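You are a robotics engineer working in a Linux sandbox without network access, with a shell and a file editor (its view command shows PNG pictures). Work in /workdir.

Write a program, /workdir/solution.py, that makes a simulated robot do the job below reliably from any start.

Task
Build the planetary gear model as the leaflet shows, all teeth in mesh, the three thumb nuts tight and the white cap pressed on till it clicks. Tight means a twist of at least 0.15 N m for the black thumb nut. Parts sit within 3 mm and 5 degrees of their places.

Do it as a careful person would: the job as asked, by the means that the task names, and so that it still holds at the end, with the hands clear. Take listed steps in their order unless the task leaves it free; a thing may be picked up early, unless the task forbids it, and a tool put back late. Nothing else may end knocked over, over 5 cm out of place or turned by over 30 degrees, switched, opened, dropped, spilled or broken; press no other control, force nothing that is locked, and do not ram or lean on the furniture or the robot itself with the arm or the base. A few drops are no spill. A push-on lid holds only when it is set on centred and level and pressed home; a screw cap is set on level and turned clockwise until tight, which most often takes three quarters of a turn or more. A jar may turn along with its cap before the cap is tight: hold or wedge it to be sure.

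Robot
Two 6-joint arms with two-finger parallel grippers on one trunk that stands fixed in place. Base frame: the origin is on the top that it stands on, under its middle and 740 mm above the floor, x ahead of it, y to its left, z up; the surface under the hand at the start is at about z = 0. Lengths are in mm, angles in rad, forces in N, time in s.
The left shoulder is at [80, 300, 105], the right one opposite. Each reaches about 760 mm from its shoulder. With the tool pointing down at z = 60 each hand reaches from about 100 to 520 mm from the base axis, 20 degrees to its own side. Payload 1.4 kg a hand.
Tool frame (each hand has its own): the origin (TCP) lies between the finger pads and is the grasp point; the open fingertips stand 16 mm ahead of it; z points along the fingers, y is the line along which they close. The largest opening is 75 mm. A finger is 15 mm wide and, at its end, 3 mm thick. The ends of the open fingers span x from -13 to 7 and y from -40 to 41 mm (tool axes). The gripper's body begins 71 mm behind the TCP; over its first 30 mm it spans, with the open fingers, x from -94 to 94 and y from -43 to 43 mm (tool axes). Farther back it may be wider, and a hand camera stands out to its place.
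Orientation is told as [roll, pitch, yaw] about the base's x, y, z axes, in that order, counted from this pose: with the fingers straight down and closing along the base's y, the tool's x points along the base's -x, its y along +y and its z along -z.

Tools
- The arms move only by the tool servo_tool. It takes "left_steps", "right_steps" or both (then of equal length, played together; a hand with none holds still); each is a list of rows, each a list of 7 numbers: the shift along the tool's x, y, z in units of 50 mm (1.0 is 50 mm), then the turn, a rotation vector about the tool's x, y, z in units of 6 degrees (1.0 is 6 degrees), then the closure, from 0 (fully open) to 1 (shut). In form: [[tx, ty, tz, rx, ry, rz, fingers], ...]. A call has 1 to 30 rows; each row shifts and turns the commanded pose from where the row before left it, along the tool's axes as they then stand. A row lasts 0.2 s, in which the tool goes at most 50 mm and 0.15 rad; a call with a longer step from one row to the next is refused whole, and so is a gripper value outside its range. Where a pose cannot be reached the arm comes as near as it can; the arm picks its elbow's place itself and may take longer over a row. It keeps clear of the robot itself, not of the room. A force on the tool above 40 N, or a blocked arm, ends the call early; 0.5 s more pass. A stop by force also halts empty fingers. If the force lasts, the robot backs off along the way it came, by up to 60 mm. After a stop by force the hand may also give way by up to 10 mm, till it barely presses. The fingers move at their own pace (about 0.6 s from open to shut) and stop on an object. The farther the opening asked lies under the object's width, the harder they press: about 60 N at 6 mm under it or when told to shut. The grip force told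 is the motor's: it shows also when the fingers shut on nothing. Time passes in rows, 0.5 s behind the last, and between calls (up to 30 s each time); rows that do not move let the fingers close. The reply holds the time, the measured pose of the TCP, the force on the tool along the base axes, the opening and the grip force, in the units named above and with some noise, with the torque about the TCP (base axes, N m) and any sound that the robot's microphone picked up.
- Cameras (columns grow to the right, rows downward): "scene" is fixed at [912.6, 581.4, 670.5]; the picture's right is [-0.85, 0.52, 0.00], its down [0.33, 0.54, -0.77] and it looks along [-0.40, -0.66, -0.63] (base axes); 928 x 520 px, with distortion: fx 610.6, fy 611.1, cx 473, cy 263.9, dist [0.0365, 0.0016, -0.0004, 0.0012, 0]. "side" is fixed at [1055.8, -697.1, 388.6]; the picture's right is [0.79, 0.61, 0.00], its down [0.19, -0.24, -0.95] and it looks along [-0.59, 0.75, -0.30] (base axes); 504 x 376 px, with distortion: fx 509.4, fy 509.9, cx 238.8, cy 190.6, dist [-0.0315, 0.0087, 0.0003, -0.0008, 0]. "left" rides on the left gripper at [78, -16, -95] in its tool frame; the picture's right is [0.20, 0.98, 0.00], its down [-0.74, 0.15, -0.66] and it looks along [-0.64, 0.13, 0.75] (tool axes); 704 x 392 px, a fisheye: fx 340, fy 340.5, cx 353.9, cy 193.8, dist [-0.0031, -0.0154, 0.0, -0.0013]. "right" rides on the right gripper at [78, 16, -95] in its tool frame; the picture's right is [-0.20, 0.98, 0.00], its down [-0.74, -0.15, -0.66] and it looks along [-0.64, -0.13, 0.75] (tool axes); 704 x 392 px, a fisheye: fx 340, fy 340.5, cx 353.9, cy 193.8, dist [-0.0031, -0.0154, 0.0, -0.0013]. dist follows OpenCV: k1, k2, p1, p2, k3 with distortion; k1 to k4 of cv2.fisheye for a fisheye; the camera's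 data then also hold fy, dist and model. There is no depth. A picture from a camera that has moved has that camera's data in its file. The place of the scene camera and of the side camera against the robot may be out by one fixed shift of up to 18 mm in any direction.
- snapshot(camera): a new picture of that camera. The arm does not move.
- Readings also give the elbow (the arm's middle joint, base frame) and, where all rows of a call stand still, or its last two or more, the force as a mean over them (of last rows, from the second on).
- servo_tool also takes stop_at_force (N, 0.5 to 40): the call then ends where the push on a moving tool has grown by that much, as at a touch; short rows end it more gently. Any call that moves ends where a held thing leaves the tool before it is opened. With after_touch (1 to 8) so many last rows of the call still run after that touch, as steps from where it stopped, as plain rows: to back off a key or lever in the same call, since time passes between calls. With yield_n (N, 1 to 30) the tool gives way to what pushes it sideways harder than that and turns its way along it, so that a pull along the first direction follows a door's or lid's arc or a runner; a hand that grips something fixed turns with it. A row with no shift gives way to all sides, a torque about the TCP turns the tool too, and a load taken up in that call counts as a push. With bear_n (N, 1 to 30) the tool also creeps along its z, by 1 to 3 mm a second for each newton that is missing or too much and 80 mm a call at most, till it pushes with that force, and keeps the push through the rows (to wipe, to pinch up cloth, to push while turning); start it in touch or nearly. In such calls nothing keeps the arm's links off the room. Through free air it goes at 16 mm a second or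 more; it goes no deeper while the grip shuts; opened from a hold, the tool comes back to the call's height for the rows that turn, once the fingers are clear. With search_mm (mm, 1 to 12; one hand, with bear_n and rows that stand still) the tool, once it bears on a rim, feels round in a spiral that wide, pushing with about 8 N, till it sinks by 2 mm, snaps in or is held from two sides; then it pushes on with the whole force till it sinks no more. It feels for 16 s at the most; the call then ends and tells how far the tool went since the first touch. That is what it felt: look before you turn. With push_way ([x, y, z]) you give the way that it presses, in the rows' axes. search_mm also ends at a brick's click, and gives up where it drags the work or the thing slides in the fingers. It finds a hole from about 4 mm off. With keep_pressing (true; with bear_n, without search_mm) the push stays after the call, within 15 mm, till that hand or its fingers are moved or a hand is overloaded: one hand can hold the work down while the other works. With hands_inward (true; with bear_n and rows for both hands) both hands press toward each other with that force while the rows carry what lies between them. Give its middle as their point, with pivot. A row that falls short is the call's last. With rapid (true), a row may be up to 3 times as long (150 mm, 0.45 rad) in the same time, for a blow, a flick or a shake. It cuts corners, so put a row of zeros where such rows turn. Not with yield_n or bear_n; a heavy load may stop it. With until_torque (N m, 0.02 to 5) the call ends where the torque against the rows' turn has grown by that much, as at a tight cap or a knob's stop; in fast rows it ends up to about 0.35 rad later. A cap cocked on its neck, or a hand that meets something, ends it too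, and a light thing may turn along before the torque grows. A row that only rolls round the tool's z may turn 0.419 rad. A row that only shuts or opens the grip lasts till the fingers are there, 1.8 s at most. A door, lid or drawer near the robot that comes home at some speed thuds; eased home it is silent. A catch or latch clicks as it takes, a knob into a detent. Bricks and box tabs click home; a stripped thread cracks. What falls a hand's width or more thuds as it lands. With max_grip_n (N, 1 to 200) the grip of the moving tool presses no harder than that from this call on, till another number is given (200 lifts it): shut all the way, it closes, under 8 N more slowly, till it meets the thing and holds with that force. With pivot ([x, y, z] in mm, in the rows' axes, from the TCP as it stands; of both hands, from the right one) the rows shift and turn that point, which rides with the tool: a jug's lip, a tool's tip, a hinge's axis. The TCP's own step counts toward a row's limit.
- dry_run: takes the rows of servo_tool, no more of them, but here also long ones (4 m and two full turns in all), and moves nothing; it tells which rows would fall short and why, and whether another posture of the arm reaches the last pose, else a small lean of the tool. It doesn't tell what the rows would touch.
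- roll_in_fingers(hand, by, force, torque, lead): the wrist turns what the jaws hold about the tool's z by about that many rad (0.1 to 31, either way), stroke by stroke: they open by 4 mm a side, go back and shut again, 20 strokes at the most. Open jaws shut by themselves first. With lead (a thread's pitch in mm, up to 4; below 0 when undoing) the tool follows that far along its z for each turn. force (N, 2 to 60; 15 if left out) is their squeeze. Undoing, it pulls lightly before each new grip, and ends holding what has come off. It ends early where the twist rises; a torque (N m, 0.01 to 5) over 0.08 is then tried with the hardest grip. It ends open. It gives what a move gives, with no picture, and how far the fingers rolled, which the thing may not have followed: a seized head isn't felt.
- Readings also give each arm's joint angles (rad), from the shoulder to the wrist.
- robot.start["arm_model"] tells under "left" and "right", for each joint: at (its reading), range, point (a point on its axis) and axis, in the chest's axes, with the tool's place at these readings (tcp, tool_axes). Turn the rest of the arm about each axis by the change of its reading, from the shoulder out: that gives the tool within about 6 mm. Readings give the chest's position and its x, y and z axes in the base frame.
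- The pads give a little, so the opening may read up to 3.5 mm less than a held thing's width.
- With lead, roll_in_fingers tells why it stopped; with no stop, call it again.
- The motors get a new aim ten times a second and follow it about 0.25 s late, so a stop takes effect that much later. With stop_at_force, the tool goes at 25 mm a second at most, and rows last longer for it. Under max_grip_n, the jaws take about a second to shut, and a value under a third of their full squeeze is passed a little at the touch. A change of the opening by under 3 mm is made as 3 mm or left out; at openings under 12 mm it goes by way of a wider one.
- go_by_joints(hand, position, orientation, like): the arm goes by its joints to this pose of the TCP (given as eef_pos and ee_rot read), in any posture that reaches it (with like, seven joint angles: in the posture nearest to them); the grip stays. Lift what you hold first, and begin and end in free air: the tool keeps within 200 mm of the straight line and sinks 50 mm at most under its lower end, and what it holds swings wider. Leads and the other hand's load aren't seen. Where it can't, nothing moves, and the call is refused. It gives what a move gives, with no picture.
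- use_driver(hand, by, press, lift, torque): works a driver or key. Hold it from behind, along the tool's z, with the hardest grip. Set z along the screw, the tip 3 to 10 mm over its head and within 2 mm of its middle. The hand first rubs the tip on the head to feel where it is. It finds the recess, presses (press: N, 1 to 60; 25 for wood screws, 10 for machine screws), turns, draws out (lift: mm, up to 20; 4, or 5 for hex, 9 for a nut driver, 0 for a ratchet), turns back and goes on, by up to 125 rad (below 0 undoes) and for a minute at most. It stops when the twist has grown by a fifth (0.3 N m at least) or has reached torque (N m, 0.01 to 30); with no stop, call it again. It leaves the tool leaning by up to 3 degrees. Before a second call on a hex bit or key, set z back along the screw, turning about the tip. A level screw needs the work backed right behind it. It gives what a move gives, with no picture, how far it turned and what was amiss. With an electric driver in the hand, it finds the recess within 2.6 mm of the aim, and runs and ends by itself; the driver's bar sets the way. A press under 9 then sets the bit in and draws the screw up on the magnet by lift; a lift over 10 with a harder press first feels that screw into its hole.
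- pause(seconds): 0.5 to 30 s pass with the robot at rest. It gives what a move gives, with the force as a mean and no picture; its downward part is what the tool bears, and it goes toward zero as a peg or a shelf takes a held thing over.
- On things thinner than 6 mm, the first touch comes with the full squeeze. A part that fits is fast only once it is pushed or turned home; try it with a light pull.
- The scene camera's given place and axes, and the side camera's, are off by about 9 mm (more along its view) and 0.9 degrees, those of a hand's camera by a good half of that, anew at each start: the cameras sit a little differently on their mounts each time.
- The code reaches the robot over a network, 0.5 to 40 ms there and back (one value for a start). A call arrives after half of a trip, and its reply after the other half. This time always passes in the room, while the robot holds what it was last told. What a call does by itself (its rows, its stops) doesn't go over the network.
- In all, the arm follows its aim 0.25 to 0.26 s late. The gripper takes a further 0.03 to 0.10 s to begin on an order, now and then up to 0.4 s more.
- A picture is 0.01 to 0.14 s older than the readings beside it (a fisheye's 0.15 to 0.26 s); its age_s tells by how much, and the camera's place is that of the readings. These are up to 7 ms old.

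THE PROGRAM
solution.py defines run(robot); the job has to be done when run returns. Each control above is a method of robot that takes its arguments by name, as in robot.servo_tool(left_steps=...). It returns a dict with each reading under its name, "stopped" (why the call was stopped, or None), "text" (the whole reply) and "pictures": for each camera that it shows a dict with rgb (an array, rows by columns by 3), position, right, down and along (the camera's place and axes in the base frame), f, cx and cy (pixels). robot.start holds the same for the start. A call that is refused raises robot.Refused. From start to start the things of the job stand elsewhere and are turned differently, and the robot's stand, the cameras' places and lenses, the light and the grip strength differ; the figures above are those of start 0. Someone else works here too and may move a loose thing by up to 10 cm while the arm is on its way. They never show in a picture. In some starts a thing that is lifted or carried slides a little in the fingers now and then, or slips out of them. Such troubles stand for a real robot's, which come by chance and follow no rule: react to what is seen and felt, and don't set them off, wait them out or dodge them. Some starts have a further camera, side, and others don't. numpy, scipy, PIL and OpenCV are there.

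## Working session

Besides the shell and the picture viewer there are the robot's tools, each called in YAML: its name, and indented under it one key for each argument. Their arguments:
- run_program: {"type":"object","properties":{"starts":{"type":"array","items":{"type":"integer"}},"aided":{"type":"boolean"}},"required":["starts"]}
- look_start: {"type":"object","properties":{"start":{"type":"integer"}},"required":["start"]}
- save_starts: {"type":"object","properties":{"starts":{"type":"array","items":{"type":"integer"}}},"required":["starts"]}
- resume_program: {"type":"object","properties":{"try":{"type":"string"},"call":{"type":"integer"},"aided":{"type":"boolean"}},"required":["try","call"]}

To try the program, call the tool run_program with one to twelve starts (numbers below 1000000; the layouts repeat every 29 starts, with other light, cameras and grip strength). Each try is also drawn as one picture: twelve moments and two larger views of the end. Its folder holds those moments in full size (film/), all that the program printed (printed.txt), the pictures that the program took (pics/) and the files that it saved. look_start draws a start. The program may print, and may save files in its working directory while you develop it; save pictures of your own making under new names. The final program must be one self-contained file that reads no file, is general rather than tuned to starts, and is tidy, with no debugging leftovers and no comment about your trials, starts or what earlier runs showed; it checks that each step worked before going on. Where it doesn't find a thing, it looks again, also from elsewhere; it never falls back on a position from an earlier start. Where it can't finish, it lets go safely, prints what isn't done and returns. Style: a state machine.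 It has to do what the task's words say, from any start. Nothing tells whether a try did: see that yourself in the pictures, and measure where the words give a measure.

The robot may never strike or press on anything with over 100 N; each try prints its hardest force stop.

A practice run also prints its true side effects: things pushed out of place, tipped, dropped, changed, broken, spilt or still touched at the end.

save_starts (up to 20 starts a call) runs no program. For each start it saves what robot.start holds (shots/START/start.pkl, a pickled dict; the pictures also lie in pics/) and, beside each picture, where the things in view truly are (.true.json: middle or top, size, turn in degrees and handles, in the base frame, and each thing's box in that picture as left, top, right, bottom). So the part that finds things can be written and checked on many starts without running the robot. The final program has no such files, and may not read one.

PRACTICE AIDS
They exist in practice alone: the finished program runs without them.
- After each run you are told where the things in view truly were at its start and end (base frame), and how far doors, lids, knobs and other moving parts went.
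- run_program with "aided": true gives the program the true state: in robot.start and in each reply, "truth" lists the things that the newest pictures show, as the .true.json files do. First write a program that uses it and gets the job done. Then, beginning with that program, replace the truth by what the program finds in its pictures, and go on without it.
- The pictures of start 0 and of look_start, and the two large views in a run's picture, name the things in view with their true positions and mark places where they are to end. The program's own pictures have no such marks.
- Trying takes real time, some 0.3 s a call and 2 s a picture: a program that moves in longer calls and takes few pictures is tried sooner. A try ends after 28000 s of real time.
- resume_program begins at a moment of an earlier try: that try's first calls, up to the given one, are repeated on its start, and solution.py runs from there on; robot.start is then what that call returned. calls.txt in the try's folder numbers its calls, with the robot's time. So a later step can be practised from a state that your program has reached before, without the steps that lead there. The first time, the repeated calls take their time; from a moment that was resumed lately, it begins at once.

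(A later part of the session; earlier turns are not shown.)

run_program:
  starts: [8,9,10,12,13,14,15]
  aided: true

```text
start 8: the program ran to its end; ended at 94 s after 59 calls; force stops 0; side effects: none; picture: runs/020_start8/film.png
truly, at the start (base frame, mm): sealed bearing middle [555.0, 125.0, 13.0], turned 90.0 degrees; sealed bearing middle [555.0, -240.0, 13.0], turned 90.0 degrees; sealed bearing middle [555.0, -300.0, 13.0], turned 90.0 degrees; sealed bearing middle [555.0, -360.0, 13.0], turned 90.0 degrees; sun gear middle [375.0, 135.0, 39.0], turned 90.0 degrees; planet gear middle [370.0, -170.0, 18.0], turned 90.0 degrees; planet gear middle [455.0, -170.0, 18.0], turned 90.0 degrees; planet gear middle [540.0, -170.0, 18.0], turned 90.0 degrees; ring gear middle [415.0, -312.0, 19.0], turned 90.0 degrees; planet carrier middle [394.0, 275.0, 20.0], turned 90.0 degrees; hand wheel middle [470.0, 140.0, 16.0], turned 90.0 degrees; black thumb nut middle [555.0, 195.0, 16.0], turned 90.0 degrees; black thumb nut middle [555.0, 255.0, 16.0], turned 90.0 degrees; black thumb nut middle [555.0, 315.0, 16.0], turned 90.0 degrees; shaft cap middle [495.0, 235.0, 16.0], turned 90.0 degrees; gear model base middle [460.0, -20.0, 34.0], turned 90.0 degrees
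truly, at the end (base frame, mm): sealed bearing middle [555.0, 125.0, 13.0], turned 90.0 degrees; sealed bearing middle [555.0, -240.0, 13.0], turned 90.0 degrees; sealed bearing middle [555.0, -300.0, 13.0], turned 90.0 degrees; sealed bearing middle [555.0, -360.0, 13.0], turned 90.0 degrees; sun gear middle [375.0, 135.0, 39.0], turned 90.0 degrees; planet gear middle [370.0, -170.0, 18.0], turned 90.0 degrees; planet gear middle [455.0, -170.0, 18.0], turned 90.0 degrees; planet gear middle [540.0, -170.0, 18.0], turned 90.0 degrees; ring gear middle [415.0, -312.0, 19.0], turned 90.0 degrees; planet carrier middle [394.0, 275.0, 20.0], turned 90.0 degrees; hand wheel middle [470.0, 140.0, 16.0], turned 90.0 degrees; black thumb nut middle [555.0, 195.0, 16.0], turned 90.0 degrees; black thumb nut middle [555.0, 255.0, 16.0], turned 90.0 degrees; black thumb nut middle [555.0, 315.0, 16.0], turned 90.0 degrees; shaft cap middle [495.0, 235.0, 16.0], turned 90.0 degrees; gear model base middle [460.0, -20.0, 34.0], turned 90.0 degrees
 #35 LEAFLET 1.00/288 [289.13 -47.01   3.12] d[3.3  3.06 3.12] [ 0.07 -0.82 -0.  ]
    settle True 0 [ 1.13 -2.6  -2.  ] [-0.07 -0.41 -0.24] q2 1.86
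    #39 LEAFLET 0.99/288 [289.74 -46.83   3.36] d[3.84 3.19 3.36] [ 0.12 -0.75 -0.12]
    #45 LEAFLET 1.00/288 [ 306.45 -122.81    3.25] d[8.64 7.14 3.25] [ 0.06 -0.77  0.53]
    #50 PLATE 0.86/236 [453.22 -49.97  22.69] d[0.05 0.7  4.29] [-0.41 -0.22  0.22]
    #53 PLATE 0.88/137 [454.24 -47.26  19.5 ] d[1.07 3.41 1.1 ] [ 0.07 -0.28  0.37]
    #56 PLATE 0.87/218 [453.1  -52.35  19.6 ] d[-0.09 -1.68  1.2 ] [-0.3  -0.03  0.05]
## 56 find_part carrier [0 0] t=89 real=114
Traceback (most recent call last):
  File "/workdir/dev/dv.py", line 84, in drive
    st=b.advance(st) if hasattr(b,'advance') else st()
                                                  ~~^^
  File "/workdir/dev/sol.py", line 1079, in find_part
    raise Trouble(f"the {part.name} is not where it was")
sol.Trouble: the carrier is not where it was

END call 59 t=94 real=121

start 9: the program ran to its end; ended at 1032 s after 617 calls; force stops 0; side effects: none; picture: runs/020_start9/film.png
truly, at the start (base frame, mm): sealed bearing middle [555.0, 125.0, 13.0], turned 90.0 degrees; sealed bearing middle [555.0, -240.0, 13.0], turned 90.0 degrees; sealed bearing middle [555.0, -300.0, 13.0], turned 90.0 degrees; sealed bearing middle [555.0, -360.0, 13.0], turned 90.0 degrees; sun gear middle [375.0, 135.0, 39.0], turned 90.0 degrees; planet gear middle [370.0, -170.0, 18.0], turned 90.0 degrees; planet gear middle [455.0, -170.0, 18.0], turned 90.0 degrees; planet gear middle [540.0, -170.0, 18.0], turned 90.0 degrees; ring gear middle [415.0, -312.0, 19.0], turned 90.0 degrees; planet carrier middle [394.0, 275.0, 20.0], turned 90.0 degrees; hand wheel middle [470.0, 140.0, 16.0], turned 90.0 degrees; black thumb nut middle [555.0, 195.0, 16.0], turned 90.0 degrees; black thumb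 nut middle [555.0, 255.0, 16.0], turned 90.0 degrees; black thumb nut middle [555.0, 315.0, 16.0], turned 90.0 degrees; shaft cap middle [495.0, 235.0, 16.0], turned 90.0 degrees; gear model base middle [460.0, -20.0, 34.0], turned 90.0 degrees
truly, at the end (base frame, mm): sealed bearing middle [555.0, 125.0, 13.0], turned 90.0 degrees; sealed bearing middle [555.0, -240.0, 13.0], turned 90.0 degrees; sealed bearing middle [555.0, -300.0, 13.0], turned 90.0 degrees; sealed bearing middle [555.0, -360.0, 13.0], turned 90.0 degrees; sun gear middle [375.0, 135.0, 39.0], turned 90.0 degrees; planet gear middle [370.0, -170.0, 18.0], turned 90.0 degrees; planet gear middle [455.0, -170.0, 18.0], turned 90.0 degrees; planet gear middle [540.0, -170.0, 18.0], turned 90.0 degrees; ring gear middle [415.0, -312.0, 19.0], turned 90.0 degrees; planet carrier middle [449.0, -19.0, 42.0], turned 90.0 degrees; hand wheel middle [470.0, 140.0, 16.0], turned 90.0 degrees; black thumb nut middle [415.0, -20.0, 52.0], turned 52.0 degrees; black thumb nut middle [483.0, 19.0, 52.0], turned 56.0 degrees; black thumb nut middle [482.0, -59.0, 52.0], turned 43.0 degrees; shaft cap middle [495.0, 235.0, 16.0], turned 90.0 degrees
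6.6 yaw 43.0 tilt 0 base [460. -20.  34.]
   31 back [ 0.19 -0.11 -2.47] [1.6  1.86 1.11] turn [ 0.72  0.52 -0.36] [ 0.68  1.27 -0.96] M [-0.05 -0.01  0.14] F [-6.6  3.1 -0.9] w 23.2 7.6 tot 2397 
   M [-0.07 -0.05  0.1 ] TRUE [-0.5  -0.03] z 26.6 yaw 43.0 tilt 0 base [460. -20.  34.]
## 594 let_go thumb nut [ 22.5  -38.97] t=991 real=2945
    #598 PLATE 0.89/110 [462.38 -31.13  19.83] d[-0.32 -1.46  1.43] [-0.34  0.01 -0.08]
    #598 NUT 0.86/81 [484.96 -69.41  46.88] d[-0.01  0.46  0.35] [ 0.26 -0.28 -0.  ]
## 598 choose_job thumb nut [ 22.5  -38.97] t=995 real=2952
## 598 tidy_up thumb nut [ 22.5  -38.97] t=995 real=2952
    #602 LEAFLET 1.00/288 [ 316.24 -122.32    4.07] d[3.77 4.71 4.07] [ 0.12 -1.02 -0.01]
    settle False 4 [  3.66 -11.58  10.17] [2.27 2.04 0.77] q2 1.75
    #610 LEAFLET 0.98/288 [ 316.75 -121.98    8.78] d[4.24 5.06 8.78] [ 0.13 -2.21 -0.1 ]
    #616 LEAFLET 0.94/288 [306.24 -36.     4.28] d[-2.02 -7.07  4.28] [ 0.19 -0.96 -0.68]
END call 617 t=1032 real=2992

start 10: the program ran to its end; ended at 905 s after 586 calls; force stops 0; side effects: none; picture: runs/020_start10/film.png
truly, at the start (base frame, mm): sealed bearing middle [555.0, 125.0, 13.0], turned 90.0 degrees; sealed bearing middle [555.0, -240.0, 13.0], turned 90.0 degrees; sealed bearing middle [555.0, -300.0, 13.0], turned 90.0 degrees; sealed bearing middle [555.0, -360.0, 13.0], turned 90.0 degrees; sun gear middle [375.0, 135.0, 39.0], turned 90.0 degrees; planet gear middle [370.0, -170.0, 18.0], turned 90.0 degrees; planet gear middle [455.0, -170.0, 18.0], turned 90.0 degrees; planet gear middle [540.0, -170.0, 18.0], turned 90.0 degrees; ring gear middle [415.0, -312.0, 19.0], turned 90.0 degrees; planet carrier middle [394.0, 275.0, 20.0], turned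 90.0 degrees; hand wheel middle [470.0, 140.0, 16.0], turned 90.0 degrees; black thumb nut middle [555.0, 195.0, 16.0], turned 90.0 degrees; black thumb nut middle [555.0, 255.0, 16.0], turned 90.0 degrees; black thumb nut middle [555.0, 315.0, 16.0], turned 90.0 degrees; shaft cap middle [495.0, 235.0, 16.0], turned 90.0 degrees; gear model base middle [460.0, -20.0, 34.0], turned 90.0 degrees
truly, at the end (base frame, mm): sealed bearing middle [555.0, 125.0, 13.0], turned 90.0 degrees; sealed bearing middle [555.0, -240.0, 13.0], turned 90.0 degrees; sealed bearing middle [555.0, -300.0, 13.0], turned 90.0 degrees; sealed bearing middle [555.0, -360.0, 13.0], turned 90.0 degrees; sun gear middle [375.0, 135.0, 39.0], turned 90.0 degrees; planet gear middle [370.0, -170.0, 18.0], turned 90.0 degrees; planet gear middle [455.0, -170.0, 18.0], turned 90.0 degrees; planet gear middle [540.0, -170.0, 18.0], turned 90.0 degrees; ring gear middle [415.0, -312.0, 19.0], turned 90.0 degrees; planet carrier middle [449.0, -19.0, 42.0], turned 89.0 degrees; hand wheel middle [470.0, 140.0, 16.0], turned 90.0 degrees; black thumb nut middle [482.0, -59.0, 52.0], turned 46.0 degrees; black thumb nut middle [483.0, 19.0, 52.0], turned 35.0 degrees; black thumb nut middle [415.0, -19.0, 52.0], turned 41.0 degrees; shaft cap middle [495.0, 235.0, 16.0], turned 90.0 degrees
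0.2 ] TRUE [0. 1.] z 26.6 yaw 42.0 tilt 0 base [460. -20.  34.]
   30 back [ 1.08 -0.56  0.31] [-0.13  0.6   0.88] turn [ 0.92  1.09 -0.08] [-0.77  0.69 -1.59] M [-0.06  0.02  0.21] F [-4.   1.  -0.9] w 23.0 11.6 tot 2309 
   M [-0.04 -0.05  0.17] TRUE [0. 1.] z 26.6 yaw 41.0 tilt 0 base [460. -20.  34.]
## 567 let_go thumb nut [-45.   0.] t=869 real=2734
    #571 PLATE 0.82/239 [466.25 -30.36  19.94] d[-2.5  -2.13  1.54] [-0.19  0.09 -0.33]
    #571 NUT 0.86/81 [421.63 -30.29  45.97] d[-1.66 -1.28  1.1 ] [0.54 0.06 0.  ]
## 571 choose_job thumb nut [-45.   0.] t=873 real=2741
## 571 tidy_up thumb nut [-45.   0.] t=873 real=2741
    #575 LEAFLET 1.00/288 [ 317.99 -127.7     1.64] d[1.56 1.18 1.64] [ 0.03 -0.5   0.  ]
    settle True 0 [1.47 1.57 1.47] [-0.72  1.06 -1.02] q2 1.63
    #579 LEAFLET 0.99/288 [ 318.55 -127.8     2.27] d[2.14 1.12 2.27] [ 0.03 -0.63 -0.09]
    #585 LEAFLET 0.96/288 [308.59 -28.83   1.59] d[-4.87 -0.76  1.59] [ 0.08 -0.45  0.24]
END call 586 t=904 real=2775

start 12: the program ran to its end; ended at 430 s after 367 calls; force stops 0; side effects: none; picture: runs/020_start12/film.png
truly, at the start (base frame, mm): sealed bearing middle [555.0, 125.0, 13.0], turned 90.0 degrees; sealed bearing middle [555.0, -240.0, 13.0], turned 90.0 degrees; sealed bearing middle [555.0, -300.0, 13.0], turned 90.0 degrees; sealed bearing middle [555.0, -360.0, 13.0], turned 90.0 degrees; sun gear middle [375.0, 135.0, 39.0], turned 90.0 degrees; planet gear middle [370.0, -170.0, 18.0], turned 90.0 degrees; planet gear middle [455.0, -170.0, 18.0], turned 90.0 degrees; planet gear middle [540.0, -170.0, 18.0], turned 90.0 degrees; ring gear middle [415.0, -312.0, 19.0], turned 90.0 degrees; planet carrier middle [394.0, 275.0, 20.0], turned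 90.0 degrees; hand wheel middle [470.0, 140.0, 16.0], turned 90.0 degrees; black thumb nut middle [555.0, 195.0, 16.0], turned 90.0 degrees; black thumb nut middle [555.0, 255.0, 16.0], turned 90.0 degrees; black thumb nut middle [555.0, 315.0, 16.0], turned 90.0 degrees; shaft cap middle [495.0, 235.0, 16.0], turned 90.0 degrees; gear model base middle [460.0, -20.0, 34.0], turned 90.0 degrees
truly, at the end (base frame, mm): sealed bearing middle [460.0, -20.0, 24.0], turned 76.0 degrees; sealed bearing middle [555.0, -240.0, 13.0], turned 90.0 degrees; sealed bearing middle [555.0, -300.0, 13.0], turned 90.0 degrees; sealed bearing middle [555.0, -360.0, 13.0], turned 90.0 degrees; sun gear middle [460.0, -21.0, 51.0], turned 79.0 degrees; planet gear middle [370.0, -170.0, 18.0], turned 90.0 degrees; planet gear middle [455.0, -170.0, 18.0], turned 90.0 degrees; planet gear middle [540.0, -170.0, 18.0], turned 90.0 degrees; ring gear middle [415.0, -312.0, 19.0], turned 90.0 degrees; planet carrier middle [394.0, 275.0, 20.0], turned 90.0 degrees; hand wheel middle [460.0, -21.0, 66.0], turned 79.0 degrees; black thumb nut middle [555.0, 198.0, 16.0], turned 89.0 degrees; black thumb nut middle [555.0, 255.0, 16.0], turned 90.0 degrees; black thumb nut middle [555.0, 315.0, 16.0], turned 90.0 degrees; shaft cap middle [460.0, -21.0, 80.0], turned 61.0 degrees
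 #344 PLATE 0.87/203 [472.08 -20.89  17.57] d[-0.16 -1.43 -0.83] [-0.18  0.13 -0.07]
    #344 CAP 0.78/46 [471.77 -21.62  73.37] d[-0.01 -0.02  0.13] [ 0.1   0.09 -0.  ]
   => 344 off [-0.42 -0.95 55.78] tip [-0.12  0.3 ] yaw -0.6 F [-2.1  1.8  1.4] w 18.9 TRUE [ 0. -1.] z 54.6 yaw 61.0 tilt 1 base [460. -20.  34.]
## 344 let_go white cap [0 0] t=391 real=1018
    #348 PLATE 0.88/199 [471.38 -21.18  18.4 ] d[-0.86 -1.72  0.  ] [-0.01 -0.01 -0.14]
    #348 CAP 0.83/88 [471.44 -21.53  74.04] d[-0.33 -0.09  0.68] [ 0.01 -0.31 -0.  ]
## 348 choose_job white cap [0 0] t=396 real=1026
## 348 tidy_up white cap [0 0] t=396 real=1026
    #352 LEAFLET 0.99/288 [ 321.87 -126.68    1.6 ] d[1.53 1.72 1.6 ] [-0.16 -0.42  0.01]
    settle False 4 [0.55 1.41 4.55] [-0.6  -2.58  0.34] q2 1.60
    #360 LEAFLET 0.98/288 [ 319.59 -126.8     1.22] d[-0.75  1.57  1.22] [-0.17  0.47  0.08]
    #366 LEAFLET 0.95/288 [311.44 -23.04   1.09] d[-4.9  -4.72  1.09] [-0.09 -0.42 -2.71]
END call 367 t=430 real=1066

start 13: the program ran to its end; ended at 428 s after 356 calls; force stops 0; side effects: none; picture: runs/020_start13/film.png
truly, at the start (base frame, mm): sealed bearing middle [555.0, 125.0, 13.0], turned 90.0 degrees; sealed bearing middle [555.0, -240.0, 13.0], turned 90.0 degrees; sealed bearing middle [555.0, -300.0, 13.0], turned 90.0 degrees; sealed bearing middle [555.0, -360.0, 13.0], turned 90.0 degrees; sun gear middle [375.0, 135.0, 39.0], turned 90.0 degrees; planet gear middle [370.0, -170.0, 18.0], turned 90.0 degrees; planet gear middle [455.0, -170.0, 18.0], turned 90.0 degrees; planet gear middle [540.0, -170.0, 18.0], turned 90.0 degrees; ring gear middle [415.0, -312.0, 19.0], turned 90.0 degrees; planet carrier middle [394.0, 275.0, 20.0], turned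 90.0 degrees; hand wheel middle [470.0, 140.0, 16.0], turned 90.0 degrees; black thumb nut middle [555.0, 195.0, 16.0], turned 90.0 degrees; black thumb nut middle [555.0, 255.0, 16.0], turned 90.0 degrees; black thumb nut middle [555.0, 315.0, 16.0], turned 90.0 degrees; shaft cap middle [495.0, 235.0, 16.0], turned 90.0 degrees; gear model base middle [460.0, -20.0, 34.0], turned 90.0 degrees
truly, at the end (base frame, mm): sealed bearing middle [460.0, -20.0, 24.0], turned 72.0 degrees; sealed bearing middle [555.0, -240.0, 13.0], turned 90.0 degrees; sealed bearing middle [555.0, -300.0, 13.0], turned 90.0 degrees; sealed bearing middle [555.0, -360.0, 13.0], turned 90.0 degrees; sun gear middle [460.0, -20.0, 51.0], turned 79.0 degrees; planet gear middle [370.0, -170.0, 18.0], turned 90.0 degrees; planet gear middle [455.0, -170.0, 18.0], turned 90.0 degrees; planet gear middle [540.0, -170.0, 18.0], turned 90.0 degrees; ring gear middle [415.0, -312.0, 19.0], turned 90.0 degrees; planet carrier middle [394.0, 275.0, 20.0], turned 90.0 degrees; hand wheel middle [460.0, -20.0, 66.0], turned 79.0 degrees; black thumb nut middle [555.0, 195.0, 16.0], turned 90.0 degrees; black thumb nut middle [555.0, 255.0, 16.0], turned 90.0 degrees; black thumb nut middle [555.0, 315.0, 16.0], turned 90.0 degrees; shaft cap middle [460.0, -20.0, 80.0], turned 62.0 degrees
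  #333 PLATE 0.81/211 [443.82 -30.57  17.55] d[-0.56 -1.36 -0.85] [-0.1   0.16 -0.21]
    #333 CAP 0.78/32 [444.48 -31.74  72.55] d[ 0.21  0.1  -0.14] [ 0.56  0.81 -0.  ]
   => 333 off [ 0.49 -1.3  54.97] tip [ 0.12 -0.64] yaw 0.0 F [-8.8  7.5 -3.7] w 18.7 TRUE [ 0. -1.] z 54.6 yaw 62.0 tilt 1 base [460. -20.  34.]
## 333 let_go white cap [0 0] t=388 real=967
    #337 PLATE 0.90/189 [444.48 -30.25  18.19] d[ 0.1  -1.04 -0.21] [-0.2   0.17 -0.26]
    #337 CAP 0.83/88 [443.73 -30.79  73.98] d[-1.14  0.45  1.42] [ 0.03 -0.83  0.  ]
## 337 choose_job white cap [0 0] t=392 real=975
## 337 tidy_up white cap [0 0] t=392 real=975
    #341 LEAFLET 1.00/288 [ 289.66 -124.74    1.2 ] d[1.11 1.14 1.2 ] [-0.2  -0.71 -0.  ]
    settle False 4 [-5.33 -2.68  6.7 ] [ 0.11 -2.84 -0.52] q2 1.70
    #349 LEAFLET 0.98/288 [ 288.41 -124.96    0.98] d[-0.14  0.9   0.98] [-0.21  0.31 -0.04]
    #355 LEAFLET 0.85/288 [286.23 -33.51   0.88] d[-3.65 -4.19  0.88] [-0.08 -0.38 -2.3 ]
END call 356 t=428 real=1017

start 14: the program ran to its end; ended at 396 s after 361 calls; force stops 0; side effects: pg bearing3 is still touched; picture: runs/020_start14/film.png
truly, at the start (base frame, mm): sealed bearing middle [555.0, 125.0, 13.0], turned 90.0 degrees; sealed bearing middle [555.0, -240.0, 13.0], turned 90.0 degrees; sealed bearing middle [555.0, -300.0, 13.0], turned 90.0 degrees; sealed bearing middle [555.0, -360.0, 13.0], turned 90.0 degrees; sun gear middle [375.0, 135.0, 39.0], turned 90.0 degrees; planet gear middle [370.0, -170.0, 18.0], turned 90.0 degrees; planet gear middle [455.0, -170.0, 18.0], turned 90.0 degrees; planet gear middle [540.0, -170.0, 18.0], turned 90.0 degrees; ring gear middle [415.0, -312.0, 19.0], turned 90.0 degrees; planet carrier middle [394.0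, 275.0, 20.0], turned 90.0 degrees; hand wheel middle [470.0, 140.0, 16.0], turned 90.0 degrees; black thumb nut middle [555.0, 195.0, 16.0], turned 90.0 degrees; black thumb nut middle [555.0, 255.0, 16.0], turned 90.0 degrees; black thumb nut middle [555.0, 315.0, 16.0], turned 90.0 degrees; shaft cap middle [495.0, 235.0, 16.0], turned 90.0 degrees; gear model base middle [460.0, -20.0, 34.0], turned 90.0 degrees
truly, at the end (base frame, mm): sealed bearing middle [555.0, 125.0, 13.0], turned 90.0 degrees; sealed bearing middle [416.0, -20.0, 29.0], turned 119.0 degrees; sealed bearing middle [483.0, -59.0, 27.0], turned 120.0 degrees; sealed bearing middle [483.0, 18.0, 48.0], turned 137.0 degrees; sun gear middle [375.0, 135.0, 39.0], turned 90.0 degrees; planet gear middle [370.0, -170.0, 18.0], turned 90.0 degrees; planet gear middle [455.0, -170.0, 18.0], turned 90.0 degrees; planet gear middle [540.0, -170.0, 18.0], turned 90.0 degrees; ring gear middle [415.0, -312.0, 19.0], turned 90.0 degrees; planet carrier middle [394.0, 275.0, 20.0], turned 90.0 degrees; hand wheel middle [470.0, 140.0, 16.0], turned 90.0 degrees; black thumb nut middle [555.0, 195.0, 16.0], turned 90.0 degrees; black thumb nut middle [555.0, 255.0, 16.0], turned 90.0 degrees; black thumb nut middle [555.0, 315.0, 16.0], turned 90.0 degrees; shaft cap middle [495.0, 235.0, 16.0], turned 90.0 degrees; gear model base middle [461.0, -21.0, 38.0], turned 90.0 degrees
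PLATE 0.81/208 [447.92 -36.75  21.77] d[0.95 1.03 3.37] [ 1.64 -0.11 -0.25]
    #347 BEARING 0.91/129 [469.82   0.72  41.66] d[ 0.06 -0.02 -0.  ] [-0.05 -0.96  0.  ]
   => 347 off [-0.96 -0.7  18.87] tip [0.32 0.18] yaw 0.4 F [ 1.8  1.9 -1.6] w 26.6 TRUE [0.5  0.03] z 21.6 yaw 135.0 tilt 2 base [460. -20.  37.]
    settle False 12 [ 1.4   1.83 -1.04] [ 0.44  0.43 -1.78] q2 0.98
    #361 PLATE 0.47/197 [447.56 -37.65  17.94] d[ 0.59  0.13 -0.46] [ 0.52  0.14 -0.23]
r/dev/sol.py", line 1181, in line_up
    self.sight()
    ~~~~~~~~~~^^
  File "/workdir/dev/dv.py", line 60, in g2
    v=sight(b,*x,**k); T=inv(b.base)@b.arm.tool@b.held; print('   => %d off'%b.robot.n,b.offset(),'tip',T[:2,2]/DEG,'yaw %.1f'%(wrap(yaw_of(T)-b.yaw)/DEG),'F',b.arm.force,'w',b.arm.opening,truth(b)); return v
  File "/workdir/dev/sol.py", line 1127, in sight
    raise Trouble("the plate does not show in the hand's picture")
sol.Trouble: the plate does not show in the hand's picture

END call 361 t=396 real=1134

start 15: the program ran to its end; ended at 796 s after 700 calls; force stops 1, the hardest at 41 N; side effects: none; picture: runs/020_start15/film.png
truly, at the start (base frame, mm): sealed bearing middle [555.0, 125.0, 13.0], turned 90.0 degrees; sealed bearing middle [555.0, -240.0, 13.0], turned 90.0 degrees; sealed bearing middle [555.0, -300.0, 13.0], turned 90.0 degrees; sealed bearing middle [555.0, -360.0, 13.0], turned 90.0 degrees; sun gear middle [375.0, 135.0, 39.0], turned 90.0 degrees; planet gear middle [370.0, -170.0, 18.0], turned 90.0 degrees; planet gear middle [455.0, -170.0, 18.0], turned 90.0 degrees; planet gear middle [540.0, -170.0, 18.0], turned 90.0 degrees; ring gear middle [415.0, -312.0, 19.0], turned 90.0 degrees; planet carrier middle [394.0,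 275.0, 20.0], turned 90.0 degrees; hand wheel middle [470.0, 140.0, 16.0], turned 90.0 degrees; black thumb nut middle [555.0, 195.0, 16.0], turned 90.0 degrees; black thumb nut middle [555.0, 255.0, 16.0], turned 90.0 degrees; black thumb nut middle [555.0, 315.0, 16.0], turned 90.0 degrees; shaft cap middle [495.0, 235.0, 16.0], turned 90.0 degrees; gear model base middle [460.0, -20.0, 34.0], turned 90.0 degrees
truly, at the end (base frame, mm): sealed bearing middle [555.0, 125.0, 13.0], turned 90.0 degrees; sealed bearing middle [414.0, -20.0, 29.0], turned 121.0 degrees; sealed bearing middle [481.0, -59.0, 26.0], turned 120.0 degrees; sealed bearing middle [481.0, 19.0, 26.0], turned 139.0 degrees; sun gear middle [375.0, 135.0, 39.0], turned 90.0 degrees; planet gear middle [481.0, 19.0, 32.0], turned 102.0 degrees; planet gear middle [481.0, -59.0, 32.0], turned 53.0 degrees; planet gear middle [414.0, -20.0, 34.0], turned 104.0 degrees; ring gear middle [459.0, -21.0, 32.0], turned 126.0 degrees; planet carrier middle [394.0, 275.0, 20.0], turned 90.0 degrees; hand wheel middle [470.0, 140.0, 16.0], turned 90.0 degrees; black thumb nut middle [555.0, 195.0, 16.0], turned 90.0 degrees; black thumb nut middle [555.0, 255.0, 16.0], turned 90.0 degrees; black thumb nut middle [555.0, 315.0, 16.0], turned 90.0 degrees; shaft cap middle [495.0, 235.0, 16.0], turned 90.0 degrees
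-20.  37.]
    #680 PLATE 0.72/138 [467.73 -18.8   19.92] d[0.19 2.35 1.52] [ 0.21 -0.12  0.15]
    #680 RING 0.94/401 [465.21 -19.77  20.48] d[-0.08 -0.08  0.17] [-0.08  0.34 -0.01]
   => 680 off [-2.49 -0.93  0.6 ] tip [0.63 0.05] yaw 0.2 F [6.  4.7 6.7] w 12.0 TRUE [ 0. -1.] z -0.4 yaw 126.0 tilt 2 base [459. -20.  37.]
## 680 let_go ring gear [0 0] t=758 real=2505
    #684 PLATE 0.73/155 [468.18 -19.86  19.55] d[0.65 1.3  1.15] [ 0.18 -0.13 -0.02]
    #684 RING 0.94/449 [465.81 -20.72  20.24] d[-0.07 -1.12 -0.23] [ 0.02  0.06 -0.09]
## 684 choose_job ring gear [0 0] t=763 real=2518
## 684 tidy_up ring gear [0 0] t=763 real=2518
    #688 LEAFLET 1.00/288 [316.63 125.52   0.15] d[0.06 0.1  0.15] [ 0.02 -1.29  0.01]
    settle True 1 [-1.04  2.41  2.58] [ 0.37 -1.34 -0.51] q2 1.57
    #693 LEAFLET 0.97/288 [316.7  125.65   0.24] d[0.13 0.19 0.24] [-0.04 -0.69  0.44]
    #699 LEAFLET 1.00/288 [303.07  -8.84  -1.46] d[-9.07 11.62 -1.46] [-0.03 -1.3   4.36]
END call 700 t=796 real=2556
```

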